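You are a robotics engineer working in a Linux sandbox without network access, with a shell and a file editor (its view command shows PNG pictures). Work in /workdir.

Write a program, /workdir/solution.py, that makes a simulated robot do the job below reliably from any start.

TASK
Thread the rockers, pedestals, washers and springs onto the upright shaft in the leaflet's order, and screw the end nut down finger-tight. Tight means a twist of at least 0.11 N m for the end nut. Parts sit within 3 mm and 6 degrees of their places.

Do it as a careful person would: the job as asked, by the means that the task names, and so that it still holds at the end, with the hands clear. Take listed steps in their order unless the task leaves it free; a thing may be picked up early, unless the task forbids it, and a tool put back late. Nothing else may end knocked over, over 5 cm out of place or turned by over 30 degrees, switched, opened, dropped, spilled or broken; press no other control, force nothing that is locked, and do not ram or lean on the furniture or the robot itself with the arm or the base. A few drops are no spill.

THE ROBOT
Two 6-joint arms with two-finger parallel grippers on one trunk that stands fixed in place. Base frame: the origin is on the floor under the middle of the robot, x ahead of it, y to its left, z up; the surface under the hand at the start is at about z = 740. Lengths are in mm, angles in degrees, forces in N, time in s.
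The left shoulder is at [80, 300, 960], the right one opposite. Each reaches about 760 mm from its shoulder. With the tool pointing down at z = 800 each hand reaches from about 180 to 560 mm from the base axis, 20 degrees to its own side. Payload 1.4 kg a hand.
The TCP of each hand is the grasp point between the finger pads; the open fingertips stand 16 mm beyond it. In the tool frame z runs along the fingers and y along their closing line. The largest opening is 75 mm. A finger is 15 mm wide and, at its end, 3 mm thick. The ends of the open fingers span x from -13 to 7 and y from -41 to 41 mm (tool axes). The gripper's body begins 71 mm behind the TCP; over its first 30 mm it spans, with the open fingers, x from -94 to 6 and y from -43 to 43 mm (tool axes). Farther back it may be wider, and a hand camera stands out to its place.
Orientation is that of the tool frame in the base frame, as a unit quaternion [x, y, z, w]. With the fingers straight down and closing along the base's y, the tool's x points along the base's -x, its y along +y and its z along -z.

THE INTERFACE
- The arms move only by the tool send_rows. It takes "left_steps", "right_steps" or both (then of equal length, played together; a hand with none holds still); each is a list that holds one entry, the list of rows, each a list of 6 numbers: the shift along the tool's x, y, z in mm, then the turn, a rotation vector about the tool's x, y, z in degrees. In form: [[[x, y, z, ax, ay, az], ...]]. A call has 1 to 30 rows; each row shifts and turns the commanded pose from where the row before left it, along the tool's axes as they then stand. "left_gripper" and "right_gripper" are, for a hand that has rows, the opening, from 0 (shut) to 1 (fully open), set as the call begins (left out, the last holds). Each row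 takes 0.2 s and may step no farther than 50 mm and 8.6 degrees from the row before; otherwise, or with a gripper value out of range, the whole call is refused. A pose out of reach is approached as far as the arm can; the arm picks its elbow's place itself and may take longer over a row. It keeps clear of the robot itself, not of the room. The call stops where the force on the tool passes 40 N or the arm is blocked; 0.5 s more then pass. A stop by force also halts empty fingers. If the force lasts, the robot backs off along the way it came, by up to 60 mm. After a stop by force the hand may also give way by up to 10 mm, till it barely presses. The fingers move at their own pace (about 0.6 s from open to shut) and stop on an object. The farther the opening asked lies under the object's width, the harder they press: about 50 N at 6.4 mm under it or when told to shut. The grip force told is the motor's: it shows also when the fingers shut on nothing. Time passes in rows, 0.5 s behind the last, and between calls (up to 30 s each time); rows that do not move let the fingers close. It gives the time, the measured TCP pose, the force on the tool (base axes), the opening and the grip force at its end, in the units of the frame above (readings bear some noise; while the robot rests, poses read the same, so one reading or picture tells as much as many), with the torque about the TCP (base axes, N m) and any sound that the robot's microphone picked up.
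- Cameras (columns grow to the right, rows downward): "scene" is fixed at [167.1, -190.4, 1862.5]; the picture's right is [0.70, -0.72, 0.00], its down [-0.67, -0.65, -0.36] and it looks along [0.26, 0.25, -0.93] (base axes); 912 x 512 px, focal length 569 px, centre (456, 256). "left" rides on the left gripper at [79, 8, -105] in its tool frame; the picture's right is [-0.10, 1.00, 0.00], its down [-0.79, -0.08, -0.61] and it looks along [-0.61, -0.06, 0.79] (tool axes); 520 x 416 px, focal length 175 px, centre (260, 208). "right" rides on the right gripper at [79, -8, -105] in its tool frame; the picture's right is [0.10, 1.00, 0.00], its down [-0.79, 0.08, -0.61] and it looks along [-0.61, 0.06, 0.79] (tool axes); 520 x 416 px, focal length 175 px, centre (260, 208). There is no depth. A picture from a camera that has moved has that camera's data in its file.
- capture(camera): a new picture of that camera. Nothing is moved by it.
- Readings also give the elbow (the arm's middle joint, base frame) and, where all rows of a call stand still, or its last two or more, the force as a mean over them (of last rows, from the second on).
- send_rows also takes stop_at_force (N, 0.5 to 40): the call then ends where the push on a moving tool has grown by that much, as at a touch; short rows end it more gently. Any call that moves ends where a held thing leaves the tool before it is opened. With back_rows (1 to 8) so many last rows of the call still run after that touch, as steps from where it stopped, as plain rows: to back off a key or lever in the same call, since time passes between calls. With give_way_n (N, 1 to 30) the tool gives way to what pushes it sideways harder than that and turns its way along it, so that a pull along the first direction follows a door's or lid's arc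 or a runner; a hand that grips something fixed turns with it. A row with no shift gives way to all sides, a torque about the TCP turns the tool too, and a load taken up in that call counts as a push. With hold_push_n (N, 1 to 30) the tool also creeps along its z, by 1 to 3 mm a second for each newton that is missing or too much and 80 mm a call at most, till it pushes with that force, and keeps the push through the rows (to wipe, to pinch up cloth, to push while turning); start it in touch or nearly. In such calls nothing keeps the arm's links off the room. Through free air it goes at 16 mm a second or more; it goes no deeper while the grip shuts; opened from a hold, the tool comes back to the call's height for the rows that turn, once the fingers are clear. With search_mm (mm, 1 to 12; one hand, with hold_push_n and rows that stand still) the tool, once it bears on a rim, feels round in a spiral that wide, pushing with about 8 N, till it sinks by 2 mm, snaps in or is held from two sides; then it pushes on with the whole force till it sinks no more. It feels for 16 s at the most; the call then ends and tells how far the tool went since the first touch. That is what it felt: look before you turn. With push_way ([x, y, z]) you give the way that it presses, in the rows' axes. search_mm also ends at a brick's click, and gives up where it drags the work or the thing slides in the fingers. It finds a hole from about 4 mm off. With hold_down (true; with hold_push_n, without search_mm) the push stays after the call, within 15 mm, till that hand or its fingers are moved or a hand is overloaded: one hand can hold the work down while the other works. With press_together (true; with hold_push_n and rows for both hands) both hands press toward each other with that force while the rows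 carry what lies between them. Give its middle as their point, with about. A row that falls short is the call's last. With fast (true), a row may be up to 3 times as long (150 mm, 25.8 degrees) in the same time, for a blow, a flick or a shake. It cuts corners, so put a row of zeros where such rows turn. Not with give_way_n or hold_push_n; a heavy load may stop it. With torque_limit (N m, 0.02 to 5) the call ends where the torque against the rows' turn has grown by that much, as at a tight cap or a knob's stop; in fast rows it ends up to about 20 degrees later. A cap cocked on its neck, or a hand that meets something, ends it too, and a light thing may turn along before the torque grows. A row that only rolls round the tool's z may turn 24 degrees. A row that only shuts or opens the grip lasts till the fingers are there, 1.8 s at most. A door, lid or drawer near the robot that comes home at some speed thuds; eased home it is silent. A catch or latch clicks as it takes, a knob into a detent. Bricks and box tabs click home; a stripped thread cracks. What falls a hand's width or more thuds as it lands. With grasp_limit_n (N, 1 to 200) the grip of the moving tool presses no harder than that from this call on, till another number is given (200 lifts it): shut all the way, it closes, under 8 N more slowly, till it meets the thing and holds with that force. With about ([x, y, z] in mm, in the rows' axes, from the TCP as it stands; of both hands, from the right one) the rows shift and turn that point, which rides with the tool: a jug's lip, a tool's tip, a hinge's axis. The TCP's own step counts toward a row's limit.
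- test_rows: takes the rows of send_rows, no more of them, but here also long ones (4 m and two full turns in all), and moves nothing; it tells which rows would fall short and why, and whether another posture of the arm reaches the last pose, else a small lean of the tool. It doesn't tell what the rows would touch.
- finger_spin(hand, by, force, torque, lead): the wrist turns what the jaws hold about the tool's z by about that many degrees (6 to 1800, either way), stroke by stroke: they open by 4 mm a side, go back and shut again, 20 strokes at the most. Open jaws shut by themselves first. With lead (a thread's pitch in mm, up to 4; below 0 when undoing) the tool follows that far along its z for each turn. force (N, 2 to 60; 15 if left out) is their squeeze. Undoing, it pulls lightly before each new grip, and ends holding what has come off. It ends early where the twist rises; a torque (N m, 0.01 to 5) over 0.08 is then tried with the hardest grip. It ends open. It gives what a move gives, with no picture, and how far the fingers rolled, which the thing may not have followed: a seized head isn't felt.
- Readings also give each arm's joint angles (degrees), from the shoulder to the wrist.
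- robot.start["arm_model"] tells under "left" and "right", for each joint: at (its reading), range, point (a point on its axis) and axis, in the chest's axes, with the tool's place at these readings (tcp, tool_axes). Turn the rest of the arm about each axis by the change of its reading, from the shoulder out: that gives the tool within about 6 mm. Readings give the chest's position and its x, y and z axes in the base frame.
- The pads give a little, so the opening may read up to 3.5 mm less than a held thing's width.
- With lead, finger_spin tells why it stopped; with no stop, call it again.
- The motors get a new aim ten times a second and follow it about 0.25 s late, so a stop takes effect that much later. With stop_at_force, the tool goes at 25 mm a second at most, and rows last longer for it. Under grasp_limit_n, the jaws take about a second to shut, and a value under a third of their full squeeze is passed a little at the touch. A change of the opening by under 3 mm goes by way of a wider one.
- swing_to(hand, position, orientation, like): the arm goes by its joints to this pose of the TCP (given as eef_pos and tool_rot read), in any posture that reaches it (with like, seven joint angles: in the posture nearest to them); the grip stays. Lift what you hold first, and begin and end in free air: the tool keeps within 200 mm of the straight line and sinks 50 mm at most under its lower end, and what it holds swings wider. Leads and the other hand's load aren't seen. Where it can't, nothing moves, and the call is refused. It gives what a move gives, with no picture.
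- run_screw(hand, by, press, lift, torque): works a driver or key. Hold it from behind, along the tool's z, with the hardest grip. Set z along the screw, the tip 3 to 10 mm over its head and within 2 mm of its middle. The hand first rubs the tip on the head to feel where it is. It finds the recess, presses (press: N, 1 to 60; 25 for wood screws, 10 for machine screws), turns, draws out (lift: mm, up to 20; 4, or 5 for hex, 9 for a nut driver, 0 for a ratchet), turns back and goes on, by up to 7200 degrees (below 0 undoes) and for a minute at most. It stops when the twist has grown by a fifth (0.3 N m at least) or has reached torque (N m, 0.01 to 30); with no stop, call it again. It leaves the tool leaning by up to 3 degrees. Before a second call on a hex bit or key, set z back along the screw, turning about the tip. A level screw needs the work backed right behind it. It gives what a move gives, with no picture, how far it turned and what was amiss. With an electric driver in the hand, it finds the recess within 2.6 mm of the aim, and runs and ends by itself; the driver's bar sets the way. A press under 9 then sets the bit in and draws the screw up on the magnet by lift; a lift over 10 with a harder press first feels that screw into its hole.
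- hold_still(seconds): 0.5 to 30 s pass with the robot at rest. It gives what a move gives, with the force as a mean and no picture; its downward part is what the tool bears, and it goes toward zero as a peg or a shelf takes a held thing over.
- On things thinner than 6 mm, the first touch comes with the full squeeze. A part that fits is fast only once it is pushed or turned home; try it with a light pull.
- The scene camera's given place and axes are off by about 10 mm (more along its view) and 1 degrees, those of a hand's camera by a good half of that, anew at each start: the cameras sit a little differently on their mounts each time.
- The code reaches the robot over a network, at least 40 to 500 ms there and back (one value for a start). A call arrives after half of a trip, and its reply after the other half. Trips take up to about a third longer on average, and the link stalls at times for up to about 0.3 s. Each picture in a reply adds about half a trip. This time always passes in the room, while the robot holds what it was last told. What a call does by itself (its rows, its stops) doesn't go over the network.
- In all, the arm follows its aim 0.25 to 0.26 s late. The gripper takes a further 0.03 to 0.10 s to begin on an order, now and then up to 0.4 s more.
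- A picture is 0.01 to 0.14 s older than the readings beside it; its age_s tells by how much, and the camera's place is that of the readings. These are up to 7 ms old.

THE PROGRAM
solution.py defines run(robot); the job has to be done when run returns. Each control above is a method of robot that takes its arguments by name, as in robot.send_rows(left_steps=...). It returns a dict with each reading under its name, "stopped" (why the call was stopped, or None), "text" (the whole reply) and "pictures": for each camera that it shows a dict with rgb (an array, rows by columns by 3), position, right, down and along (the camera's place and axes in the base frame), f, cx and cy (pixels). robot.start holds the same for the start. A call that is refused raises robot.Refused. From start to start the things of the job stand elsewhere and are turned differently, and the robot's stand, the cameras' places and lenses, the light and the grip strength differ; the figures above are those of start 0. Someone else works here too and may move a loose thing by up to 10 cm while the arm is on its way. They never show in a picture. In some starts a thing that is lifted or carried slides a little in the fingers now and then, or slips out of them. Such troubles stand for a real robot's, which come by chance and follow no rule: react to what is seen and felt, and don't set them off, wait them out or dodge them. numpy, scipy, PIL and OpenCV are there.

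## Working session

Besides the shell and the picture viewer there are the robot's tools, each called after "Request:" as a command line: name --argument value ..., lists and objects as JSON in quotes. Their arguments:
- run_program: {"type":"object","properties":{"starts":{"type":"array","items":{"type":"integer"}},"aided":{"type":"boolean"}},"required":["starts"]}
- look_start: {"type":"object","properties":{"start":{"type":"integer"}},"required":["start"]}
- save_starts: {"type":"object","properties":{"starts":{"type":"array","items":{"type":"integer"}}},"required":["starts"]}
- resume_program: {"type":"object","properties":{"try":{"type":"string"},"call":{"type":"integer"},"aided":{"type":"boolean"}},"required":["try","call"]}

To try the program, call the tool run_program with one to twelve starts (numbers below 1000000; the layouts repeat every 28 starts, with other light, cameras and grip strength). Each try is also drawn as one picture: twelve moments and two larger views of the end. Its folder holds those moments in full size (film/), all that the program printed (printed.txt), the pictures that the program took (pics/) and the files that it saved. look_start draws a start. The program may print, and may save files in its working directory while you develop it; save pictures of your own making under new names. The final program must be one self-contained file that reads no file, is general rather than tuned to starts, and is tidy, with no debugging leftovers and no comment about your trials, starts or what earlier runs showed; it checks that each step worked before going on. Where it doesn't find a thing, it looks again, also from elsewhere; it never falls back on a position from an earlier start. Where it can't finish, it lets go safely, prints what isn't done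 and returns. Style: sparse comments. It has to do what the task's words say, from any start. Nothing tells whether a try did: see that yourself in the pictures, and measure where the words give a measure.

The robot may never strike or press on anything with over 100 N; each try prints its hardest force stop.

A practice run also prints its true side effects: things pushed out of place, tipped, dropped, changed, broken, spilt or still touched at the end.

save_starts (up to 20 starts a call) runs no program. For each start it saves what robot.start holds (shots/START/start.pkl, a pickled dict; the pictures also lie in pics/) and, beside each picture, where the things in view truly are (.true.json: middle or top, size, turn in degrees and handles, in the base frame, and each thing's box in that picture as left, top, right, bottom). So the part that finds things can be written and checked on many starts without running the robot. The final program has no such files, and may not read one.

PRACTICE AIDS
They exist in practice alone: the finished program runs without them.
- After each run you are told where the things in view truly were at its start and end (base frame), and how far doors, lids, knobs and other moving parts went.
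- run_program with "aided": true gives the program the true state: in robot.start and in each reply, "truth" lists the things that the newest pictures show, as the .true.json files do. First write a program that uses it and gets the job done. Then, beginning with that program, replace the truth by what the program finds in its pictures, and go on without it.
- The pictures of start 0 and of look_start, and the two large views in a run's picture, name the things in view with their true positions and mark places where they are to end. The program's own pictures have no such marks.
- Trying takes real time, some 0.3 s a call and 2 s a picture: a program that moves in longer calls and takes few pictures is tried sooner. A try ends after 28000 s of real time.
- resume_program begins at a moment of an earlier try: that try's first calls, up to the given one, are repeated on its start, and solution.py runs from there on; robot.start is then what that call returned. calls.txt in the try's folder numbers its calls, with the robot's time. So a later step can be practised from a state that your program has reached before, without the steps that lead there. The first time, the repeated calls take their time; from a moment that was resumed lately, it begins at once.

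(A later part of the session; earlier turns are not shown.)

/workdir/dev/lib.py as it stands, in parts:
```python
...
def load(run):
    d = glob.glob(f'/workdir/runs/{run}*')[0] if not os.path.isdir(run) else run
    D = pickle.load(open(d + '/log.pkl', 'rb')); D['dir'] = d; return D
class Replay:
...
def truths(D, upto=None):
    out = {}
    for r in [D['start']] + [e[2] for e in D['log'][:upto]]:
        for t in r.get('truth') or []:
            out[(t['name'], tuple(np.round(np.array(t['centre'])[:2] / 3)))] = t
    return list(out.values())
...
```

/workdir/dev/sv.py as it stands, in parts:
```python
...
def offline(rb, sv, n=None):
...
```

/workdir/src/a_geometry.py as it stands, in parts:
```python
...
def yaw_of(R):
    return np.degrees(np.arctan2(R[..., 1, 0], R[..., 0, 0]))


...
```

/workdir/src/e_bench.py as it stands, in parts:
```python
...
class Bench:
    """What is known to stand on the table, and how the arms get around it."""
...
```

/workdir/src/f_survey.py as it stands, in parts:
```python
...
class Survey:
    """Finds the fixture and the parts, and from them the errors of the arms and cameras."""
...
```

```bash
cd /workdir && cat src/h_job.py src/z_run.py build.sh dev/wrap.py
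```

```text
# ---------------------------------------------------------------- the job

FIRM, SNUG, LIGHT = 50.0, 25.0, 9.0
PITCH = 1.5


def holding(load, R, t):
    """The tool's pose that gives the held part this pose."""
    axes = R @ load.R.T
    return t - axes @ load.t, axes


def backed(p, R, back, up):
    return p - back * forward(heading_of(R)) + up * UP, R


def spin_of(thing, leeway):
    return leeway if thing.shape.period else 0.0


class Job:
    def __init__(self, robot):
        self.bench = Bench(robot)
        self.survey, self.planner = Survey(self.bench), Planner(self.bench)
        self.plan = self.load = None

    def hover(self, thing, height, least):
        """Comes over a part and looks at it; returns it as the hand finds it, and the line of sight."""
        bench, arm = self.bench, self.plan.arm
        bench.travel(arm, *backed(*self.plan.pose(thing), 0, height), self.plan.grasp.opening)
        view = arm.look()
        self.survey.learn(view)
        leeway = 1.5 if thing.name == "washer" and thing.t[2] > TABLE else 3.5
        seen = view.track(thing.name, thing.R, thing.t, [leeway, leeway, 1, 0.6, 0.6, spin_of(thing, 4)],
                          bench.screens(view, thing))
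        bench.forget(thing)
        if seen.support < least:
            self.survey.seek(thing)
            raise Trouble(f"the {thing.kind} is not where it was")
        part = Thing(thing.name, yawed(yaw_of(seen.R)), seen.t, kind=thing.kind)
        bench.things.append(replace(part, t=np.r_[part.t[:2], thing.t[2]]))
        return part, unit(part.middle - view.eye)

    def pick(self, thing, least):
        bench, plan, arm = self.bench, self.plan, self.plan.arm
        part, ray = self.hover(thing, HOVER, least)
        thing = bench.things[-1]
        p, R = plan.pose(part)
        arm.lower(p + 6 * UP, R)
        view, across = arm.look(), unit(np.cross(UP, ray))
        seen = view.track(part.name, part.R, part.t, [3, 2, 0.7, 0.7, 0.7, 0.7], bench.screens(view, thing),
                          np.c_[ray, across, np.cross(ray, across)])
        if seen.support > 0.45:
            part.t = seen.t
        arm.trim(p + 6 * UP, R)
        p, R = plan.pose(part)
        arm.go((p, R), step=4)
        arm.settle(p, R, (1.2, 1.2, 1.5))
        held = self.close_on(part)
        bench.forget(thing)
        arm.go((p + 12 * UP, R), (p + HOVER * UP, R))
        if not held:
            self.survey.seek(thing)
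            raise Trouble(f"the fingers didn't close on the {thing.kind}")

    def close_on(self, part):
        """Grips a part, and works out how it then sits in the hand."""
        arm, grasp = self.plan.arm, self.plan.grasp
        if not -3.6 < arm.grip(0, FIRM) - grasp.width < 2:
            arm.grip(grasp.opening)
            return False
        p, R = arm.pose
        squared = part.shape.period and part.name != "rocker"
        turn = yawed(heading_of(R) - grasp.heading) if squared else part.R
        centre = part.t + part.R @ [*grasp.centre, 0]
        across = forward(heading_of(R) + 90)
        centre -= across * ((centre - p) @ across)
        self.load = Thing(part.name, R.T @ turn, R.T @ (centre - turn @ [*grasp.centre, 0] - p), kind=part.kind)
        return True

    def check_grip(self):
        if self.plan.arm.width < self.plan.grasp.width - 7:
            raise Trouble(f"the {self.load.kind} has left the fingers")

    def check_load(self, view):
        """Measures how the part sits in the fingers; returns how far it has slid."""
        self.check_grip()
        load, (p, R) = self.load, view.tool
        seen = view.track(load.name, R @ load.R, p + R @ load.t, [1, 1, 2.5, 1, 3, spin_of(load, 2.5)],
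                          axes=yawed(heading_of(R)))
        slid = norm(R.T @ (seen.t - p) - load.t)
        if seen.support > 0.45:
            load.R, load.t = R.T @ seen.R, R.T @ (seen.t - p)
        return slid

    def put_down(self, spot, yaw):
        arm, load = self.plan.arm, self.load
        p, R = holding(load, yawed(yaw), spot)
        self.bench.travel(arm, p + HOVER * UP, R, load=load)
        self.check_load(arm.look())
        p, R = holding(load, yawed(yaw), spot)
        arm.lower(p, R)
        arm.settle(p, R, (3, 3, 1.5), 2)
        self.check_grip()
        here, axes = arm.pose
        arm.grip(self.plan.grasp.opening)
        self.load = None
        self.bench.things.append(replace(load, R=yawed(yaw_of(axes @ load.R)), t=np.r_[(here + axes @ load.t)[:2], TABLE]))
        arm.go((p + 25 * UP, R), (p + HOVER * UP, R))

    def drag(self, thing, least):
        plan, arm = self.plan, self.plan.arm
        part, _ = self.hover(thing, 45, least)
        thing = self.bench.things[-1]
        p, R = plan.pose(part)
        p = p + (0.11 * plan.tilt - 14 * np.sin(np.radians(plan.tilt)) + 6) * forward(heading_of(R))
        arm.lower(p + 14 * UP, R, 8)
        arm.settle(p + 14 * UP, R, (1, 1, 2))
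        arm.go((p, R), step=5)
        arm.go((p + plan.goal, R), step=10)
        self.bench.forget(thing)
        thing = replace(thing, t=thing.t + (arm.pose[0] - p) * [1, 1, 0])
        arm.go((p + plan.goal + 25 * UP, R), (p + plan.goal + HOVER * UP, R))
        self.survey.seek(thing)

    def on_shaft(self, z, yaw, shift=0.0):
        """The tool's pose with the held part on the shaft's line, leaning back if the body needs room."""
        seat = self.bench.on_axis(z) + shift
        p, R = holding(self.load, yawed(yaw), seat)
        lean = about(R[:, 1], -np.clip((4 - body_gap(p - 20 * UP, R, seat)) / 2, 0, 3))
        return seat + lean @ (p - seat), lean @ R

    def height(self):
        p, R = self.plan.arm.pose
        return (p + R @ self.load.t)[2]

    def pass_rim(self, yaw, depth, passed, radii):
        """Lowers the part over a rim of the shaft, and feels round where it comes to rest on it."""
        arm, free = self.plan.arm, self.plan.arm.bias.copy()
        for radius in (0, *radii):
            spiral = [self.on_shaft(depth, yaw, radius * np.sin(np.pi * k / 24) ** 0.7 * forward(50 * k))
                      for k in range(1, 24) if radius]
            arm.go(*spiral, self.on_shaft(depth, yaw), step=7 if radius else 5)
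            self.check_grip()
            if self.height() < passed:
                arm.bias = free
                return True
            arm.bias[3:] += 0.6 * arm.miss(*self.on_shaft(depth, yaw))[3:]
        arm.bias = free
        return False

    def thread(self):
        """Takes the held part over the tip and down the shaft, and leaves it on the stack."""
        bench, plan, arm, load = self.bench, self.plan, self.plan.arm, self.load
        first, last = self.planner.shaft_yaws(arm, load.name, plan.grasp, plan.tilt)[1]
        bench.travel(arm, *backed(*self.on_shaft(OVER_TIP + 6, first), 55, 0), load=load)
        view = arm.look()
        self.survey.learn(view, load)
        self.check_load(view)
        arm.go(self.on_shaft(OVER_TIP + 6, first))
        arm.trim(*self.on_shaft(OVER_TIP + 6, first))
        arm.go(self.on_shaft(TIP + 8, first), step=8)
        arm.settle(*self.on_shaft(TIP + 8, first), (0.8, 0.8, 3))
        if load.name == "nut":
            through = self.pass_rim(first, TIP - 14, TIP - 3.5, (4, 6, 8))
        else:
            through = (self.pass_rim(first, TIP - 13, TIP - 6, (6, 9, 12))
                       and self.pass_rim(first, max(SHOULDER - 24, bench.top - 10), max(SHOULDER - 7, bench.top + 3), (5, 7, 9)))
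        if not through and not (load.name == "washer" and self.height() < bench.top + 8):
            raise Trouble(f"the {load.kind} doesn't go onto the shaft")
        if load.name == "nut":
            arm.go(self.on_shaft(self.height() - 1, first), step=5)
            return self.release(self.height(), first)
        return self.seat(first, last)

    def seat(self, first, last):
        """Brings the part, which is on the shaft, down onto the stack and turns it to its place."""
        arm, top, low = self.plan.arm, self.bench.top, self.planner.turning_height
        end = self.on_shaft(top + (3.5 if self.load.name == "washer" else 0.5), last)
        try:
            if top < SHOULDER - 10:
                yaws = np.linspace(first, last, int(abs(last - first) / 5) + 2)
                way = [self.on_shaft(z, first) for z in np.arange(self.height() - 10, low, -10)]
                arm.go(*way, *(self.on_shaft(low, yaw) for yaw in yaws), step=11)
                arm.trim(*self.on_shaft(low, last))
            arm.go(end, step=5)
            arm.settle(*end, (2.5, 2.5, 2), 2)
        except Trouble as trouble:
            print("seat", trouble)
        return self.release(top, last)

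    def release(self, z, yaw):
        arm = self.plan.arm
        part, self.load = replace(self.load, R=yawed(yaw), t=self.bench.on_axis(z)), None
        self.bench.stack.append(part)
        arm.grip(self.plan.grasp.opening)
        self.withdraw()
        return part

    def withdraw(self):
        arm = self.plan.arm
        p, R = arm.pose
        arm.go((p + 12 * UP, R), (p + 26 * UP, R), backed(p, R, 55, 34), step=16)

    def inspect(self, part):
        """Looks at a part on the shaft."""
        view = self.plan.arm.look()
        self.survey.learn(view)
        return view.track(part.name, part.R, part.t, [1, 1, 2, 0.6, 0.6, spin_of(part, 3.5)], self.bench.screens(view, part))

    def square(self, part):
        """Turns the top part until it points as the leaflet shows."""
        for attempt in range(3):
            seen = self.inspect(part)
            error = wrap(yaw_of(seen.R) - self.planner.target_yaw)
            print(part.kind, "s%.2f" % seen.support, seen.t - part.t, "%.1f" % error)
            if part.shape.period != 360 or seen.support < 0.4 or abs(error) < 2.8 or attempt == 2:
                return
            arm, part.R = self.plan.arm, yawed(yaw_of(seen.R))
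            p, R = self.plan.pose(part)
            arm.go((p + 26 * UP, R), step=16)
            arm.lower(p, R)
            arm.settle(p, R, (1.2, 1.2, 1.5))
            if self.close_on(part):
                self.bench.stack.remove(part)
                end = self.on_shaft(part.t[2] + 1, self.planner.target_yaw)
                arm.go(end, step=5)
                arm.settle(*end, (2.5, 2.5, 2.5), 2)
                part = self.release(part.t[2], self.planner.target_yaw)
            else:
                self.withdraw()

    def screw(self, nut):
        bench, arm = self.bench, self.plan.arm
        grasp, tilt = Grasp((0, 0), 0, 19, 5.6), 56
        middles = arm.side * np.arange(-70.0, 11, 5)
        rating = np.min([self.planner.at_shaft(arm, grasp, middles + turn, TIP - 6, tilt) for turn in (-32, 32)], 0)
        start = middles[rating.argmax()] + 30
        z = nut.t[2]

        def pose(heading):
            return grasp.pose(bench.on_axis(z), heading, tilt)

        def arc(a, b):
            return [pose(heading) for heading in np.linspace(a, b, int(abs(a - b) / 8) + 2)[1:]]

        def stroke(heading, force):
            widths = [arm.grip(0, force)]
            for a, b in ((heading, start - 30), (start - 30, start - 60)) if heading > start - 30 else ((heading, start - 60),):
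                arm.go(*arc(a, b))
                widths.append(arm.width)
            return widths

        heading = start - (start - yaw_of(nut.R)) % 60
        bench.travel(arm, *backed(*pose(heading), 50, 26), 36)
        arm.go(backed(*pose(heading), 0, 26))
        arm.lower(*pose(heading))
        for count in range(60):
            if count % 5 == 0:
                view = arm.look()
                self.survey.learn(view)
                seen = view.track("nut", yawed(heading), bench.on_axis(z), [1, 1, 2.5, 0.5, 0.5, 5])
                print("stroke", count, "s%.2f" % seen.support, "%.1f" % z, seen.t - bench.on_axis(0), arm.miss(*pose(heading))[:3])
                if seen.support > 0.5:
                    z = max(seen.t[2], SHOULDER)
                arm.settle(*pose(heading), (1.5, 1.5, 1.5), 2)
            widths = stroke(heading, LIGHT)
            z, heading = max(z - PITCH / 6, SHOULDER), start
            arm.go(*[pose(start - 60)] * 2, *arc(start - 60, start), opening=36)
            if max(widths) > 19.8:
                print("stroke", count, widths)
                if z < SHOULDER + 2.5:
                    break
        print("tight", stroke(heading, SNUG))
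        arm.grip(40, FIRM)
        self.withdraw()
        nut.t = bench.on_axis(SHOULDER)
        seen = self.inspect(nut)
        print("nut", "s%.2f" % seen.support, seen.t - nut.t)

    def fetch(self, kind, attempt):
        """One move toward having a part of this kind in the hand, held so that it goes onto the shaft."""
        planner = self.planner
        parts = [thing for thing in self.bench.things if thing.kind == kind]
        if not parts:
            self.survey.seek(Thing(kind.replace("plain ", "") if "rocker" not in kind else "rocker", UPRIGHT,
                                   self.bench.on_axis(TABLE), kind=kind))
            raise Trouble(f"no {kind} is to be seen")
        least = 0.45 if attempt < 3 else 0.25
        for choose in (planner.direct, planner.restage, planner.drag):
            plans = [(plan, part) for part in parts if (plan := choose(part))]
            plan, part = max(plans, key=lambda pair: pair[0].score, default=(None, None))
            if plan is None or (choose == planner.direct and attempt == 0 and kind != "washer" and plan.score < -18):
                continue
            print(choose.__name__, kind, part.t, plan.arm.name, plan.grasp.heading, plan.tilt, "%.0f" % plan.score)
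            self.plan = plan
            if choose == planner.drag:
                self.drag(part, least)
            else:
                self.pick(part, least)
                if choose == planner.restage:
                    self.put_down(*plan.goal)
            return
        raise Trouble(f"the {kind} can't be reached")

    def recover(self):
        """Gets the hand clear after trouble, and finds a part that has left it."""
        if self.plan is None:
            return
        bench, arm, load = self.bench, self.plan.arm, self.load
        p, R = arm.pose
        near = norm((p - bench.fixture.t)[:2]) < 45
        if load is not None and arm.width < self.plan.grasp.width - 7:
            self.load = None
            arm.grip(self.plan.grasp.opening)
            self.withdraw()
            self.survey.seek(replace(load, t=np.r_[p[:2], TABLE]))
        elif load is not None and near and self.height() < OVER_TIP:
            arm.go((p + (OVER_TIP + 8 - self.height()) * UP, R), step=8)
        elif p[2] < TABLE + 60:
            arm.go((p + HOVER * UP, R))

    def fit(self, kind):
        """Gets one part onto the stack."""
        for attempt in range(10):
            try:
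                if self.load is None:
                    self.fetch(kind, attempt)
                if self.load is not None:
                    return self.thread()
            except Trouble as trouble:
                print("trouble:", str(trouble)[:120])
                self.recover()
        raise Trouble(f"the {kind} is not on the shaft")

    def run(self):
        self.survey.run()
        print("missing", self.survey.missing())
        for kind in ORDER:
            part = self.fit(kind)
            if kind == "nut":
                self.screw(part)
            else:
                self.square(part)
        for arm in self.bench.arms:
            self.bench.park(arm)


def run(robot):
    Job(robot).run()
#!/bin/bash
# ./build.sh [dev]
cd /workdir; cat src/*.py > solution.py
if [ "$1" = dev ]; then cat dev/wrap.py >> solution.py; fi
python3 -m py_compile solution.py && wc -l solution.py


# ---- dev wrapper: records every call and a trace for offline analysis
import pickle as _pickle, time as _time, traceback as _tb, inspect as _inspect, builtins as _b
class _Rec:
    def __init__(s, robot): s._r = robot; s.start = robot.start; s.Refused = robot.Refused; s.log = []; s.shots = 0
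    def __getattr__(s, name):
        def call(**kw):
            r = getattr(s._r, name)(**kw)
            keep = dict(r); keep['pictures'] = {c: {k: v for k, v in p.items() if k != 'rgb'} for c, p in (r.get('pictures') or {}).items()}
            s.log.append((name, kw, keep)); s.shots += len(keep['pictures'])
            heard = [l for l in r['text'].split('\n') if l.startswith('heard')]
            if heard or r.get('stopped'): print('  t=%s' % r.get('clock'), heard, (r.get('stopped') or '')[:150])
            return r
        return call
def run(robot):
    np.set_printoptions(precision=1, suppress=True, linewidth=200)
    rec = _Rec(robot); t0 = _time.process_time()
    calls, views, tracks, out = {}, {}, [], []
    def where():
        f = _inspect.currentframe().f_back.f_back; names = []
        while f and f.f_code.co_name != 'run':
            if f.f_code.co_name not in ('<listcomp>', 'send', '<genexpr>'): names.append(f.f_code.co_name)
            f = f.f_back
        return '>'.join(names[::-1])
    take, look, track = Arm.take, Arm.look, View.track
    def take2(a, r):
        take(a, r)
        if rec.log:
            L = job.load; p, R = a.pose
            calls[len(rec.log)] = dict(arm=a.name, pose=(p, R), q=a.joints, lag=a.aim[0] - a.reading[0], lagR=turn_of(a.aim[1] @ a.reading[1].T), where=where(), bias=a.bias.copy(),
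                                       load=L and (L.kind, R @ L.R, p + R @ L.t), axis=job.bench.fixture and job.bench.fixture.t.copy())
    def look2(a, picture=None):
        v = look(a, picture); v.call = len(rec.log)
        views[v.call] = dict(arm=a.name, eye=v.eye, R=v.R, tool=v.tool, f=v.f, width=a.width, where=where(), shot=rec.shots, errors=a.error.copy(), joints=v.joints,
                             things=[(x.name, x.R.copy(), x.t.copy(), x.kind) for x in job.bench.things + job.bench.stack], load=job.load and (job.load.name, job.load.R.copy(), job.load.t.copy())); return v
    def track2(v, name, R, t, *a, **k):
        s = track(v, name, R, t, *a, **k); w = _inspect.currentframe().f_back.f_code.co_name
        if w not in ('evidence', 'refine', '<listcomp>'): tracks.append(dict(call=v.call, name=name, R0=R.copy(), t0=t.copy(), R=s.R, t=s.t, support=s.support, n=0 if s.points is None else len(s.points), where=w, eye=v.eye, cam=v.R, tool=v.tool))
        return s
    Arm.take, Arm.look, View.track = take2, look2, track2
    globals()['print'] = lambda *a, **k: out.append((len(rec.log), ' '.join(map(str, a))))
    job = Job(rec)
    try: job.run()
    except Exception: out.append((len(rec.log), _tb.format_exc()[-700:])); _b.print(out[-1][1][-200:])
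    b = job.bench
    _b.print('calls', len(rec.log), 'cpu %.0f' % (_time.process_time() - t0), 'stack', len(b.stack), 'troubles', sum('trouble' in s for _, s in out))
    _pickle.dump(dict(start=robot.start, log=rec.log, calls=calls, views=views, tracks=tracks, out=out, errors=[a.error for a in b.arms],
                      fixture=b.fixture and (b.fixture.R, b.fixture.t), maps=(b.to_wall, b.to_edge)), open('log.pkl', 'wb'))
```

```bash
cd /workdir && cat dev/lib.py dev/sv.py dev/lg.py dev/pic.py dev/tl.py dev/pl.py; ls dev runs /tmp/src_015
```

```text
import glob, pickle, json, time, sys, os
for _f in sorted(glob.glob('/workdir/src/*.py')): exec(compile(open(_f).read(), _f, 'exec'))
np.set_printoptions(precision=1, suppress=True, linewidth=200)
CENTRE = {'inlet rocker': [6, 2, 9], 'exhaust rocker': [6, 2, 9], 'plain pedestal': [0, -7.5, 11], 'oil-feed pedestal': [0, 2.5, 11], 'spacer spring': [0, 0, 12], 'thrust washer': [0, 0, 1], 'end nut': [0, 0, 7.5]}
TNAME = {'inlet rocker': 'rocker', 'exhaust rocker': 'rocker', 'plain pedestal': 'pedestal', 'oil-feed pedestal': 'oil pedestal', 'spacer spring': 'spring', 'thrust washer': 'washer', 'end nut': 'nut'}
def truth_pose(t):
    R = yawed(t['yaw']); return R, np.array(t['centre']) - R @ CENTRE[t['name']]
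def pic_axes(pic): return Rotation.from_matrix(np.c_[pic['right'], pic['down'], pic['along']]).as_matrix()
def overlay(view, objs, k=1, box=None, gamma=0.8, blind=True):
    im = (255*(view.rgb[:, :, ::-1]/255.)**gamma).astype(np.uint8)
    if blind: im[view.blind, 0] = im[view.blind, 0]*.7+76
    x0, y0, x1, y1 = box or (0, 0, im.shape[1], im.shape[0])
    M = np.float32([[k, 0, -x0*k + (k-1)/2], [0, k, -y0*k + (k-1)/2]])
    im = cv2.warpAffine(im, M, (int((x1-x0)*k), int((y1-y0)*k)), flags=cv2.INTER_CUBIC)
    for sh, R, t in objs:
        P, n = sh.edges(view, R, t, 1.5)
        if not len(P): continue
        uv, z = view.project(P @ R.T + t)
        for u in uv[(np.abs(uv) < 2000).all(1)]:
            cv2.circle(im, (int(((u[0]-x0)*k-.5)*8), int(((u[1]-y0)*k-.5)*8)), 6 if k > 1.5 else 2, (255, 255, 0), -1, cv2.LINE_AA, 3)
    return im
def label(im, s): im = np.ascontiguousarray(im); cv2.putText(im, s, (3, 13), 0, .45, (0, 0, 0), 3); cv2.putText(im, s, (3, 13), 0, .45, (0, 255, 255), 1); return im
def sheet(ims, n=None, path='/tmp/a.png'):
    h = max(i.shape[0] for i in ims); w = max(i.shape[1] for i in ims); n = n or max(1, 1600//w)
    ims = [np.pad(i, ((0, h-i.shape[0]), (0, w-i.shape[1]), (0, 0))) for i in ims]
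    while len(ims) % n: ims.append(ims[0]*0)
    cv2.imwrite(path, np.vstack([np.hstack(ims[k:k+n]) for k in range(0, len(ims), n)]))
class End(BaseException): pass
def load(run):
    d = glob.glob(f'/workdir/runs/{run}*')[0] if not os.path.isdir(run) else run
    D = pickle.load(open(d + '/log.pkl', 'rb')); D['dir'] = d; return D
class Replay:
    class Refused(Exception): pass
    def __init__(s, run, upto=None):
        s.D = load(run); s.start = s.D['start']; s.i = 0; s.upto = upto or len(s.D['log']); s.last = s.start
        s.files = sorted(f for f in glob.glob(s.D['dir'] + '/pics/*.png') if not os.path.basename(f).startswith('000_'))
        s.files.sort(key=lambda f: int(os.path.basename(f).split('_')[0])); s.k = 0
    def __getattr__(s, name):
        def call(**kw):
            if s.i >= s.upto: raise End()
            n, k, r = s.D['log'][s.i]; s.i += 1
            if n != name: raise End(f'call {s.i}: {name} instead of {n}')
            r = dict(r); r['pictures'] = {c: dict(p) for c, p in r['pictures'].items()}
            for c, p in r['pictures'].items(): p['rgb'] = cv2.imread(s.files[s.k])[:, :, ::-1].copy(); s.k += 1
            s.last = r; return r
        return call
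def truths(D, upto=None):
    out = {}
    for r in [D['start']] + [e[2] for e in D['log'][:upto]]:
        for t in r.get('truth') or []:
            out[(t['name'], tuple(np.round(np.array(t['centre'])[:2] / 3)))] = t
    return list(out.values())
KIND = {'inlet rocker': 'inlet rocker', 'exhaust rocker': 'exhaust rocker', 'plain pedestal': 'plain pedestal', 'oil-feed pedestal': 'oil pedestal', 'spacer spring': 'spring', 'thrust washer': 'washer', 'end nut': 'nut'}
def traced(run):
    D = load(run)
    if 'calls' not in D: D.update(pickle.load(open(D['dir'] + '/trace.pkl', 'rb'))); return D
    files = sorted((f for f in glob.glob(D['dir'] + '/pics/*.png') if not os.path.basename(f).startswith('000_')), key=lambda f: int(os.path.basename(f).split('_')[0]))
    for v in D['views'].values(): v['file'] = files[v['shot'] - 1] if 0 < v['shot'] <= len(files) else None
    return D
def tview(D, i):
    e = D['views'][i]; v = View(dict(rgb=cv2.imread(e['file'])[:, :, ::-1].copy(), f=e['f'], cx=260, cy=208), None, None)
    v.eye, v.R, v.tool = e['eye'], e['R'], e['tool']; v.blind = v.mask(make_hand(e['width']), *v.tool[::-1], 4); return v
exec(open('/workdir/dev/lib.py').read())
def offline(rb, sv, n=None):
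    arms = {a.name: a for a in sv.bench.arms}
    for a in arms.values(): sv.add(a.look(rb.start['pictures'][a.name]))
    done = False; seen_right = False; k = 0
    for name, kw, r in rb.D['log']:
        r = getattr(rb, name)()
        if name == 'capture':
            a = arms[kw['camera']]; k += 1
            if a.name == 'left' and seen_right and not done: sv.register(); done = True
            seen_right |= a.name == 'right'
            v = a.look(r['pictures'][a.name])
            if tilt_of(v.tool[1]) < 47: sv.add(v)
            if k >= (n or (16 if '014' in rb.D['dir'] or '013' in rb.D['dir'] else 18)): break
        else:
            for a in arms.values(): a.take(r)
    sv.register()
def check(run, draw=False):
    rb = Replay(run); bench = Bench(rb); sv = Survey(bench); t0 = time.time()
    offline(rb, sv)
    T = [t for t in truths(rb.D, rb.i) if t['name'] in CENTRE]; A = []; B = []; Y = []; bad = []; used = []
    for t in T:
        R, p = truth_pose(t); th = min(bench.things, key=lambda x: norm(x.t - p) + 99 * (x.name in ('rack', 'fixture')))
        if norm(th.t - p) > 45: bad.append(('miss', t['name'], p.round().tolist())); continue
        if th.kind != KIND[t['name']]: bad.append(('kind', t['name'], th.kind))
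        A.append(th.t[:2]); B.append(p[:2]); Y.append(wrap(yaw_of(th.R) - t['yaw']) if th.shape.period else np.nan); used.append(th)
    A = np.array(A); B = np.array(B); a = A - A.mean(0); b = B - B.mean(0)
    ang = np.degrees(np.arctan2((a[:, 0] * b[:, 1] - a[:, 1] * b[:, 0]).sum(), (a * b).sum())); res = a @ yawed(ang)[:2, :2].T - b; sc = (res * b).sum() / (b * b).sum()
    rk = [x for x in bench.things if x.name == 'rocker']
    print(run, 'shift', B.mean(0) - A.mean(0), 'ang %.1f' % ang, 'res rms %.1f max %.1f' % (np.sqrt((res ** 2).sum(1).mean()), norm(res).max()), 'scale %.2f%% rest %.1f' % (100 * sc, np.sqrt(((res - sc * b) ** 2).sum(1).mean())), 'yaw max %.1f' % np.nanmax(np.abs(np.array(Y) + ang)), 'fixyaw %.1f' % wrap(yaw_of(bench.fixture.R) + ang, 180),
          'views', len(sv.views), 'extra', [(x.name, x.t[:2].round().tolist()) for x in bench.things if x not in used and x.name not in ('rack', 'fixture', 'nut', 'washer')], sv.missing(), bad, 't%.0f' % (time.time() - t0))
    print('    shade', np.sort([shade(x, sv.views) for x in rk]).astype(float).round(2).tolist(), 'nip', [round(nipple(x, sv.views)) for x in bench.things if 'ped' in x.name], 'ev', np.sort([evidence(x, sv.views)[2] for x in bench.things])[:3].round(2).tolist(), 'minsee', min(len(x.sightings) for x in bench.things), 'fix', len(bench.fixture.sightings), 'off', [np.abs(a.offsets).max().round(1).item() for a in bench.arms], 'slack', np.abs([v.slack for v in sv.views]).max(0).round(2).tolist())
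    c = B.mean(0) - yawed(ang)[:2, :2] @ A.mean(0)
    for a in bench.arms:
        P0 = a.chain.point[0]; print('    ', a.name, 'J1 %.1f' % (a.offsets[0] + ang * a.chain.axis[0][2]), a.offsets[1:], 'base', yawed(ang) @ (P0 + a.base) + np.r_[c, 0] - P0, a.camera_shift, a.camera_turn)
    if draw:
        ims = [label(overlay(v, [(x.shape, x.R, x.t) for x in bench.things], 1, (0, 0, 520, 300)), str(i)) for i, v in enumerate(sv.views)]
        m = np.dstack([bench.bare * 120, (bench.to_edge > 0) * 120, (bench.to_wall < 0) * 200]).astype(np.uint8)[::-1, ::-1]
        sheet(ims + [cv2.resize(m, None, fx=3, fy=3, interpolation=0)], 4)
    return bench, sv
if __name__ == '__main__':
    for run in sys.argv[2:]: check(run, sys.argv[1] == 'd')
# python3 dev/lg.py RUN from to
exec(open('/workdir/dev/lib.py').read())
D = traced(sys.argv[1]); print('fixture', D['fixture'][1])
for a, b in zip(sys.argv[2::2], sys.argv[3::2]):
  for i in range(int(a), int(b) + 1):
    n, kw, r = D['log'][i - 1]
    if i in D['calls']:
        c = D['calls'][i]; h = c['arm']; p, R = c['pose']
        print(i, h[0], c['where'].split('>', 1)[-1][-24:], len(kw[h + '_steps'][0]), p, 'h%.0f t%.0f' % (heading_of(R), tilt_of(R)), 'lag', c['lag'], 'F', np.round(r[h + '_contact_force']).astype(int), 'T%.1f' % norm(np.array(r[h + '_wrist_torque'])), 'w', r[h + '_gripper_width'], (r['stopped'] or '')[:22])
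    else: print(i, n, *['| %s %s s%.2f n%d d%s r%s' % (t['where'], t['name'], t['support'], t['n'], t['t'] - t['t0'], turn_of(t['R'] @ t['R0'].T)) for t in D['tracks'] if t['call'] == i][:3])
    for k, s in D['out']:
        if k == i: print('   >>', s[:100])
# python3 dev/pic.py zoom x0,y0,x1,y1 RUN:call[,call] ...
exec(open('/workdir/dev/lib.py').read())
ims = []; k = float(sys.argv[1]); bx = eval(sys.argv[2])
for spec in sys.argv[3:]:
    run, idx = spec.split(':'); D = traced(run)
    for i in ([i for i, v in D['views'].items() if idx in v['where']] if not idx[0].isdigit() else map(int, idx.split(','))):
        v = tview(D, i); T = [t for t in D['tracks'] if t['call'] == i]
        ims.append(label(overlay(v, [(SHAPES[t['name']], t['R'], t['t']) for t in T] if not os.environ.get('RAW') else [], k, bx, blind=not os.environ.get('RAW')), '%s %d %s' % (run[-3:], i, ' '.join('%.2f' % t['support'] for t in T))))
sheet(ims)
# timeline of true moves of parts that are off the shaft:  python3 dev/tl.py RUN...
exec(open('/workdir/dev/lib.py').read())
for run in sys.argv[1:]:
    D = load(run); known = []
    print('==', run)
    for i, r in enumerate([D['start']] + [e[2] for e in D['log']]):
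        for x in r.get('truth') or []:
            c = np.array(x['centre'])
            if x['name'] in TNAME and c[2] < 770 and not any(k == x['name'] and norm(c - p) < 4 for k, p in known):
                known.append((x['name'], c))
                if i > 36: print(i, x['name'], c, 'yaw', x['yaw'], 'tilt', x['tilt'])
exec(open('/workdir/dev/lib.py').read())
class Fake:
    def __init__(s, st): s.start = st
def setup(s):
    st = pickle.load(open(f'/workdir/shots/{s}/start.pkl', 'rb')); bench = Bench(Fake(st)); T = {}
    for f in glob.glob(f'/workdir/shots/{s}/pics/*.true.json'):
        for t in json.load(open(f))['things']: T[(t['name'], tuple(t['centre']))] = t
    for t in T.values():
        if t['name'] in CENTRE:
            R, p = truth_pose(t); bench.things.append(Thing(TNAME[t['name']], R if SHAPES[TNAME[t['name']]].period else UPRIGHT, p, kind=KIND[t['name']]))
    W = np.array([x.t for x in bench.things if x.name == 'washer']); c = np.array([np.median(W[:, 0]), W[:, 1].min() + 104, TABLE])
    bench.fixture = Thing('fixture', UPRIGHT, c + [25, 255, 0], kind='fixture'); bench.things += [bench.fixture, Thing('rack', UPRIGHT, c, kind='rack')]
    wall = (CELLS[..., 0] > bench.fixture.t[0] + 245) & (CELLS[..., 1] > bench.fixture.t[1] - 50)
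    bench.to_wall = distance_from(wall); bench.to_edge = distance_from(wall | (CELLS[..., 0] < bench.fixture.t[0] - 235) | (np.abs(CELLS[..., 1]) > 560))
    return bench
if __name__ == '__main__':
  for s in eval(sys.argv[1]):
    bench = setup(s); pl = Planner(bench); out = []; t0 = time.time()
    for kind in ORDER[:-1]:
        word = ''
        for k in range(5):
            cands = [x for x in bench.things if x.kind == kind]
            if not cands: word += '?'; th = None; break
            P = [(pl.direct(x), x) for x in cands]; P = [x for x in P if x[0] and (x[0].score > -18 or k)]
            if P: p, th = max(P, key=lambda x: x[0].score); word += '%s%.0f' % (p.arm.name[0].upper(), -p.score); break
            P = [(pl.restage(x), x) for x in cands]; P = [x for x in P if x[0]]
            if P: p, th = max(P, key=lambda x: x[0].score); th.t, th.R = p.goal[0], yawed(p.goal[1]); word += '%s%.0f>' % (p.arm.name[0], -p.score); continue
            P = [(pl.drag(x), x) for x in cands]; P = [x for x in P if x[0]]
            if P: p, th = max(P, key=lambda x: x[0].score); th.t = th.t + p.goal; word += 'd%.0f>' % -p.score; continue
            word += 'FAIL'; th = cands[0]; break
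        out.append(word); name = TNAME.get(kind, {'oil pedestal': 'oil pedestal'}.get(kind, kind))
        if th: bench.things.remove(th)
        bench.stack.append(Thing(name, yawed(-90), np.r_[bench.fixture.t[:2], bench.top]))
    print(s, ' '.join(out), 't%.0f' % (time.time() - t0), flush=True)
/tmp/src_015:
a_geometry.py
b_shapes.py
c_view.py
d_arm.py
e_bench.py
f_survey.py
g_plan.py
h_job.py
z_run.py

dev:
base0.py
base1.py
base2.py
cal1.py
dbg.py
geo.py
kin.py
lg.py
lib.py
pic.py
pl.py
sv.py
tl.py
tr.py
truecam.py
vis.py
wrap.py

runs:
003_start1
004_start1
005_start1
006_start1
006_start11
007_start1
008_start1
009_start1
010_start1
011_start1
012_start1
012_start2
012_start3
013_start0
014_start14
014_start18
014_start3
014_start5
014_start7
014_start9
015_start11
015_start5
015_start9
```

```bash
cd /workdir && diff /tmp/src_015/c_view.py src/c_view.py; diff /tmp/src_015/f_survey.py src/f_survey.py | head -120; cp -r /tmp/src_015 dev/src_015
```

```text
133,134c133,134
<     def match(self, pixels, normals, reach):
<         """Distance to the likeliest edge along each normal, and how distinct that edge is."""
---
>     def slopes(self, pixels, normals, reach):
>         """Steps of half a pixel along each normal, and the relative contrast at them."""
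138c138,142
<         slope = norm(profile[:, 3:-1] - profile[:, 1:-3]) / (profile[..., :1].mean(1) + 14)
---
>         return steps[2:-2], norm(profile[:, 3:-1] - profile[:, 1:-3]) / (profile[..., :1].mean(1) + 14)
> 
>     def match(self, pixels, normals, reach):
>         """Distance to the likeliest edge along each normal, and how distinct that edge is."""
>         steps, slope = self.slopes(pixels, normals, reach)
140c144
<         at = steps[3:-3] + np.clip(0.25 * (after - before) / np.maximum(2 * peak - before - after, 1e-6), -0.3, 0.3)
---
>         at = steps[1:-1] + np.clip(0.25 * (after - before) / np.maximum(2 * peak - before - after, 1e-6), -0.3, 0.3)
145c149,161
<     def track(self, name, R, t, spread, screens=(), axes=np.eye(3), rounds=5):
---
>     def vote(self, pixels, normals, J):
>         """The move, within twice the leeway, that lays the most points on edges."""
>         _, sizes, ways = np.linalg.svd(J / np.sqrt(len(J)), full_matrices=False)
>         counts = np.minimum(np.ceil(3.5 * sizes[:3]), [12, 12, 5]).astype(int)
>         moves = np.column_stack(grid(*(np.linspace(-2, 2, 2 * n + 1) for n in counts))) @ ways[:3]
>         offsets = np.clip(moves @ J.T, -20, 20)
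>         steps, slope = self.slopes(pixels, normals, np.abs(offsets).max())
>         peak = slope / np.maximum(cv2.dilate(slope, np.ones((1, 5), np.uint8)), 1e-6)
>         strength = peak ** 3 * slope ** 2 / (slope ** 2 + 0.08 ** 2)
>         votes = strength[np.arange(len(J)), np.round(2 * (offsets - steps[0])).astype(int)].mean(1)
>         return moves[(votes - 0.01 * norm(moves) ** 2).argmax()]
> 
>     def track(self, name, R, t, spread, screens=(), axes=np.eye(3), reaches=(2.5, 2.0, 1.5)):
150,152c166,167
<         widest = np.clip(1.2 * max(spread[:3]) * self.f / norm(t - self.eye), 2.5, 10)
<         for reach in np.geomspace(widest, 1.5, rounds):
<             points, normals = shape.edges(self, seen.R, seen.t)
---
>         for reach in (None, *reaches):
>             points, normals = shape.edges(self, seen.R, seen.t, 2.0 if reach else 3.0)
157c172
<             if free.sum() < 10:
---
>             if free.sum() < 8:
161,163d175
<             offset, distinct = self.match(pixels, normals, reach)
<             # Rounded edges look a little smaller than they are.
<             offset += 0.17 * np.sign(((pixels - self.project(seen.t + seen.R @ shape.middle)[0]) * normals).sum(1))
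166,173c178,192
<             step, trust = np.zeros(6), 4 * min(1, 30 / len(points))
<             for _ in range(4):
<                 weights = trust * distinct / (1 + ((offset - J @ step) / (0.35 * reach)) ** 2)
<                 step = np.linalg.solve((J.T * weights) @ J + np.eye(6), (J.T * weights) @ offset - move)
<             move += step
<             seen = Sighting(self, name, rotation((basis @ move)[3:]) @ R, t + (basis @ move)[:3], points, normals,
<                             pixels + offset[:, None] * normals, weights,
<                             (distinct * (np.abs(offset - J @ step) < 1)).mean())
---
>             if reach is None:
>                 move += self.vote(pixels, normals, J)
>             else:
>                 offset, distinct = self.match(pixels, normals, reach)
>                 # Rounded edges look a little smaller than they are.
>                 offset += 0.17 * np.sign(((pixels - self.project(seen.t + seen.R @ shape.middle)[0]) * normals).sum(1))
>                 step, trust = np.zeros(6), 4 * min(1, 30 / len(points))
>                 for _ in range(4):
>                     weights = trust * distinct / (1 + ((offset - J @ step) / (0.35 * reach)) ** 2)
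>                     step = np.linalg.solve((J.T * weights) @ J + np.eye(6), (J.T * weights) @ offset - move)
>                 move += step
>                 seen.points, seen.normals, seen.weights = points, normals, weights
>                 seen.pixels = pixels + offset[:, None] * normals
>                 seen.support = (distinct * (np.abs(offset - J @ step) < 1)).mean()
>             seen.R, seen.t = rotation((basis @ move)[3:]) @ R, t + (basis @ move)[:3]
9c9
< VIEW_SPREAD = np.array([0.7, 0.9, 0.4, 0.2, 0.15, 0.2])
---
> VIEW_SPREAD = np.array([0.6, 0.6, 0.5, 0.17, 0.17, 0.15])
80c80
<             support = view.track(thing.name, thing.R, thing.t, [3, 3, 1, 0.5, 0.5, 3], rounds=2).support if edges else 0
---
>             support = view.track(thing.name, thing.R, thing.t, [2, 2, 1, 0.5, 0.5, 3], reaches=(1.5,)).support if edges else 0
112c112,113
<         self.bench, self.views, self.coloured, self.found, self.registered = bench, [], [], [], 0
---
>         self.bench, self.views, self.found = bench, [], []
>         self.registered, self.divide = 0, 0.0
118d118
<             self.coloured.append(view)
129c129
<         things += sorted(racks, key=lambda rack: evidence(rack, self.coloured, False)[0])[-1:]
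---
>         things += sorted(racks, key=lambda rack: evidence(rack, self.views, False)[0])[-1:]
132c132
<         rated = [(thing, *evidence(thing, self.coloured)) for thing in things]
---
>         rated = [(thing, *evidence(thing, self.views)) for thing in things]
142c142
<             bench.things += [washer for washer in washers if evidence(washer, self.coloured, False)[0] > -0.6]
---
>             bench.things += [washer for washer in washers if evidence(washer, self.views, False)[0] > -0.6]
146c146
<         bench.map_table(self.coloured)
---
>         bench.map_table(self.views)
152c152
<                 view in self.coloured and view.shows(thing.middle) and norm(thing.middle - view.eye) < 500)]
---
>                 view.shows(thing.middle) and norm(thing.middle - view.eye) < 500)]
157a158,181
>     def learn(self, view, load=None):
>         """Adds a view of the known things to the fit."""
>         bench, kept = self.bench, copy(view)
>         kept.slack = np.zeros(6)
>         for thing in bench.things:
>             if thing is bench.fixture or (view.shows(thing.middle) and norm(thing.middle - view.eye) < 450):
>                 seen = kept.track(thing.name, thing.R, thing.t, [3, 3, 1.5, 0.6, 0.6, 2], bench.screens(view, thing, load))
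>                 if seen.support > 0.6 and len(seen.points) > 20:
>                     thing.sightings.append(seen)
>         kept.rgb = kept.contrast = kept.blind = None
>         self.views.append(kept)
>         adjust(bench.arms, self.views, bench.things + bench.gone, (4, 2, 1))
>         for part in bench.stack:
>             part.t = bench.on_axis(part.t[2])
>         view.arm.locate(view)
> 
>     def classify(self, thing, views):
>         """Tells a light rocker from a dark one and the oil pedestal from a plain one."""
>         thing.kind = thing.name
>         if thing.name == "rocker":
>             thing.kind = "inlet rocker" if shade(thing, views) > self.divide else "exhaust rocker"
>         elif family(thing.name) == "pedestal":
>             thing.name, thing.kind = ("oil pedestal",) * 2 if nipple(thing, views) > 0 else ("pedestal", "plain pedestal")
> 
159,161c183,184
<         """Tells the light rockers from the dark ones and the oil pedestal from the plain ones."""
<         rockers = [thing for thing in self.bench.things if thing.name == "rocker"]
<         shades = np.array([shade(rocker, self.coloured) for rocker in rockers])
---
>         shades = [shade(thing, self.views) for thing in self.bench.things if thing.name == "rocker"]
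>         self.divide = np.median(shades) if len(shades) == 6 else 0.0
163,169c186,223
<             thing.kind = thing.name
<             if family(thing.name) == "pedestal":
<                 oil = nipple(thing, self.coloured) > 0
<                 thing.name, thing.kind = ("oil pedestal",) * 2 if oil else ("pedestal", "plain pedestal")
<         for rocker, value in zip(rockers, shades):
<             divide = np.median(shades) if len(rockers) == 6 else 0.0
<             rocker.kind = "inlet rocker" if value > divide else "exhaust rocker"
---
>             self.classify(thing, self.views)
> 
>     def seek(self, lost):
>         """Looks for a part around its last place, and then all over the table."""
>         bench = self.bench
>         ring = [lost.t[:2] + 120 * forward(angle)[:2] for angle in range(0, 360, 90)]
>         for spot in [lost.t[:2]] + ring + sorted(SEARCH, key=lambda spot: norm(spot - lost.t[:2])):
>             view = bench.look_at(np.array(spot))
>             if view is not None:
>                 self.learn(view)
>                 view.read_colours()
>                 for seen in sorted(self.candidates(view, lost.name), key=lambda seen: norm(seen.t - lost.t)):
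>                     found = self.confirm(seen)
>                     if found is not None:
>                         bench.things.append(found)
>                         if found.kind == lost.kind:
>                             return
> 
>     def candidates(self, view, name):
>         """Sightings of this shape that no known thing accounts for."""
>         bench = self.bench
>         sightings = view.detect([(other, UPRIGHT) for other in SHAPES])
>         for rack in [thing for thing in bench.things if thing.name == "rack" and name == "washer"]:
>             sightings += [view.track(name, UPRIGHT, rack.t + rack.R @ peg, [1.5, 1.5, 1, 0.5, 0.5, 0]) for peg in PEGS]
>         return [seen for seen in sightings if family(seen.name) == family(name) and seen.support > 0.5
>                 and not any(overlap(other, Thing(name, seen.R, seen.t)) for other in bench.things if other.name != "rack")]
> 
>     def confirm(self, seen):
>         """The thing behind a sighting, if a second picture shows it too."""
>         t = np.r_[seen.t[:2], TABLE if seen.t[2] < TABLE + 8 else TABLE + PEGS[0, 2]]
>         view = self.bench.look_at(t, height=170.0) or seen.view
>         view.read_colours()
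>         seen = view.track(seen.name, yawed(yaw_of(seen.R)), t, [4, 4, 1, 0.5, 0.5, 5])
>         if seen.support < 0.55:
>             return None
>         found = Thing(seen.name, yawed(yaw_of(seen.R)), np.r_[seen.t[:2], t[2]])
>         self.classify(found, [view])
>         return found
194,200d247
<             for heading, back, z in ((-65, 110, 860), (-65, 45, 1050), (-10, 45, 1050)):
<                 R = tool(arm.side * heading, 52)
<                 p = shaft - back * forward(arm.side * heading) + z * UP
<                 q = arm.solve(p, R)[None]
<                 if arm.margin(q) > 2 and bench.clearance(arm, q, FULL_OPENING) > 14:
```

```bash
cd /workdir && export OMP_NUM_THREADS=1 && cat > /tmp/dbg1.py <<'EOF'
exec(open('/workdir/dev/sv.py').read().split("if __name__")[0])
import inspect
run=sys.argv[1]
rb = Replay(run); bench = Bench(rb); sv = Survey(bench)
add0=Survey.add
def add(s,v):
    n=len(s.found); add0(s,v)
    print(len(s.views)-1, v.arm.name[0], ' '.join('%s(%d,%d|%d)%.2f'%(x.name[:4],x.t[0],x.t[1],yaw_of(x.R),x.support) for x,_ in s.found[n:]))
Survey.add=add
reg0=Survey.register
def reg(s):
    reg0(s); print('REG', [(x.name[:4], x.t[:2].round().tolist(), len(x.sightings)) for x in s.bench.things], [a.error.round(1) for a in s.bench.arms])
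Survey.register=reg
offline(rb, sv)
print([(t['name'][:5], np.round(t['centre'][:2]).tolist(), round(t['yaw'])) for t in truths(rb.D, rb.i)])
EOF
python3 /tmp/dbg1.py 014_start3
```

```text
0 l pede(472,-97|116)0.78 rock(430,15|-138)0.64 pede(570,-18|-106)0.38 rock(414,159|175)0.55 rock(498,262|-19)0.70
1 r rock(396,-7|-132)0.65 pede(438,-118|117)0.74 pede(529,12|-85)0.45 spri(460,101|-5)0.71 spri(609,-277|0)0.87
2 l rock(494,404|89)0.72 rock(483,260|-18)0.75 rock(706,154|92)0.68 rock(399,156|174)0.68 rock(415,12|-140)0.57
3 l rock(513,399|89)0.65 rock(415,145|173)0.64 rack(573,-275|2)0.77 rock(502,252|-18)0.70 rock(430,-3|-138)0.70 pede(474,-122|117)0.77 spri(500,117|1)0.94 rock(547,-22|-85)0.33
4 l rock(423,171|175)0.64 spri(511,142|0)0.87 rock(513,276|-18)0.74 rock(651,151|-19)0.73 rock(749,166|90)0.73
5 r rack(537,-257|3)0.44 pede(486,-370|-102)0.80 oil (702,-178|-173)0.59 spri(615,-273|-3)0.75 rock(402,-3|-135)0.74
6 r rack(536,-266|2)0.53 pede(483,-378|-102)0.79 pede(444,-122|117)0.80 rock(403,-14|-128)0.70 pede(534,4|-71)0.54 rock(389,125|170)0.75 oil (701,-189|-173)0.76 spri(615,-282|1)0.96
7 r rack(516,-246|2)0.42 pede(467,-372|-101)0.81 pede(686,-166|-63)0.40 spri(593,-274|-2)0.74
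REG [('spri', [625.0, -277.0], 4), ('spri', [486.0, 131.0], 2), ('pede', [483.0, -373.0], 3), ('pede', [453.0, -105.0], 3), ('oil ', [724.0, -179.0], 1), ('rock', [491.0, 265.0], 4), ('rock', [414.0, 11.0], 6), ('rock', [505.0, 414.0], 3), ('rock', [619.0, 139.0], 3), ('rock', [711.0, 154.0], 1), ('rack', [543.0, -251.0], 4), ('rock', [401.0, 159.0], 4)] [array([ -0.5,  -0. ,  -0.1,   1.8,  -0.2,  -1.8,   6.6,  -3.8,  -1.2,  11.2,   4.8, -11.7,  -0.8,  -0. ,  -0.1,   0.2]), array([-0.6, -0. , -0. , -1.7, -1. ,  1.8, -7.2, -0.8,  3. ,  0. ,  6.1, -2.5,  0. ,  0.5, -0.1,  0. ])]
[('inlet', [410.0, 5.0], -139), ('plain', [477.0, -371.0], -105), ('exhau', [711.0, 156.0], 88), ('thrus', [545.0, -354.0], -90), ('space', [627.0, -275.0], -40), ('thrus', [545.0, -302.0], -90), ('inlet', [497.0, 264.0], -21), ('oil-f', [728.0, -177.0], -176), ('exhau', [505.0, 418.0], 88), ('thrus', [546.0, -249.0], -96), ('space', [486.0, 129.0], -175), ('thrus', [545.0, -198.0], -90), ('inlet', [396.0, 157.0], 173), ('plain', [459.0, -102.0], 116), ('exhau', [627.0, 136.0], -22), ('thrus', [545.0, -146.0], -90)]
```

```bash
cd /workdir && export OMP_NUM_THREADS=1 && mkdir -p /tmp/old/dev && sed "s#/workdir/src/#/tmp/src_015/#" dev/lib.py > /tmp/old/dev/lib.py && sed "s#/workdir/dev/lib.py#/tmp/old/dev/lib.py#" dev/sv.py > /tmp/old/dev/sv.py && for r in 013_start0 014_start18 014_start3; do python3 - <<EOF
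import pickle
D=pickle.load(open('/workdir/runs/$r/log.pkl','rb')); print('$r', len(D['log']), sum(e[0]=='capture' for e in D['log']))
EOF
done; (python3 /tmp/old/dev/sv.py n 013_start0 014_start18 2>&1 | cut -c1-330 > /tmp/o1.txt &  python3 dev/sv.py n 013_start0 014_start18 2>&1 | cut -c1-330 > /tmp/o2.txt; wait); cat /tmp/o1.txt /tmp/o2.txt
```

```text
013_start0 48 21
014_start18 68 28
014_start3 12 6
013_start0 shift [-0.4 -0.6] ang -0.0 res rms 0.8 max 1.4 scale 0.22% rest 0.6 yaw max 179.8 fixyaw 0.0 views 12 extra [] ['oil pedestal'] [('miss', 'oil-feed pedestal', [741.0, -174.0, 740.0])] t27
    shade [-0.62, -0.48, -0.42, 0.34, 0.36, 0.41] nip [-439, -906] ev [0.65, 0.67, 0.68] minsee 2 fix 11 off [4.7, 2.8] slack [0.67, 1.08, 0.94, 0.35, 0.18, 0.2]
     left J1 -0.6 [-1.1 -0.2 -4.7 -2.6 -0.1] base [-21.7   4.   -4.5] [ 7.  -3.3 -0.5] [0.1 0.1 0.1]
     right J1 -0.7 [-0.5 -0.1  2.8 -0.7  2.7] base [ 9.3 -0.9 -5.2] [ 5.8 -0.5 -3.2] [ 0.1 -0.1  0.1]
014_start18 shift [-1.7  0.3] ang 0.1 res rms 1.5 max 2.2 scale 0.50% rest 0.8 yaw max 1.2 fixyaw 0.0 views 13 extra [] ['plain pedestal', 'oil pedestal'] [('miss', 'oil-feed pedestal', [634.0, 97.0, 740.0]), ('miss', 'plain pedestal', [275.0, -13.0, 740.0])] t25
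    shade [-0.55, -0.5, -0.47, 0.29, 0.33, 0.41] nip [-1180] ev [0.57, 0.65, 0.68] minsee 1 fix 10 off [3.7, 4.5] slack [2.35, 2.1, 0.87, 0.92, 0.42, 0.7]
     left J1 0.3 [ 1.4 -2.   3.7  2.1  0.4] base [ 4.3 -0.1 -0.5] [-2.9  3.3 11.2] [ 0.3  0.1 -0.1]
     right J1 0.3 [-0.4 -0.  -4.5  0.8 -3. ] base [-20.   -0.6  -5.6] [-0.6  0.  -6.1] [-0.2  0.1 -0.1]
013_start0 shift [-0.8 -1.1] ang -0.1 res rms 0.9 max 1.7 scale 0.23% rest 0.7 yaw max 118.8 fixyaw 0.0 views 12 extra [] ['oil pedestal'] [('miss', 'oil-feed pedestal', [741.0, -174.0, 740.0])] t29
    shade [-0.62, -0.48, -0.42, 0.33, 0.36, 0.41] nip [-443, -909] ev [0.65, 0.65, 0.68] minsee 2 fix 11 off [5.0, 2.6] slack [0.32, 0.66, 1.11, 0.28, 0.19, 0.2]
     left J1 -0.7 [-1.   0.1 -5.  -2.6 -0.2] base [-21.8   3.3  -3.3] [ 7.1 -3.1 -0.8] [0.1 0.1 0.1]
     right J1 -0.9 [-0.2  0.   2.4 -0.7  2.6] base [ 8.5 -0.2 -2.4] [ 5.9 -0.7 -3.4] [ 0.1 -0.1  0.1]
014_start18 shift [-3.1 -0.5] ang -0.1 res rms 7.0 max 25.7 scale 1.03% rest 6.6 yaw max 129.2 fixyaw -0.0 views 13 extra [] ['oil pedestal'] [('kind', 'oil-feed pedestal', 'plain pedestal'), ('miss', 'plain pedestal', [275.0, -13.0, 740.0])] t25
    shade [-0.54, -0.52, -0.47, 0.29, 0.32, 0.41] nip [-1178, -133] ev [0.44, 0.67, 0.67] minsee 2 fix 10 off [3.8, 4.2] slack [2.3, 1.39, 1.97, 0.67, 0.9, 0.29]
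     left J1 0.8 [ 2.6 -3.   3.8  2.1  0.8] base [-0.9  1.4 -0.3] [-2.1  4.3  9.8] [ 0.4 -0.  -0.1]
     right J1 0.3 [ 0.3 -0.4 -4.2  1.2 -3.1] base [-21.8   1.1   1.3] [ 2.3 -1.1 -2.6] [-0.3 -0.4 -0.1]
```

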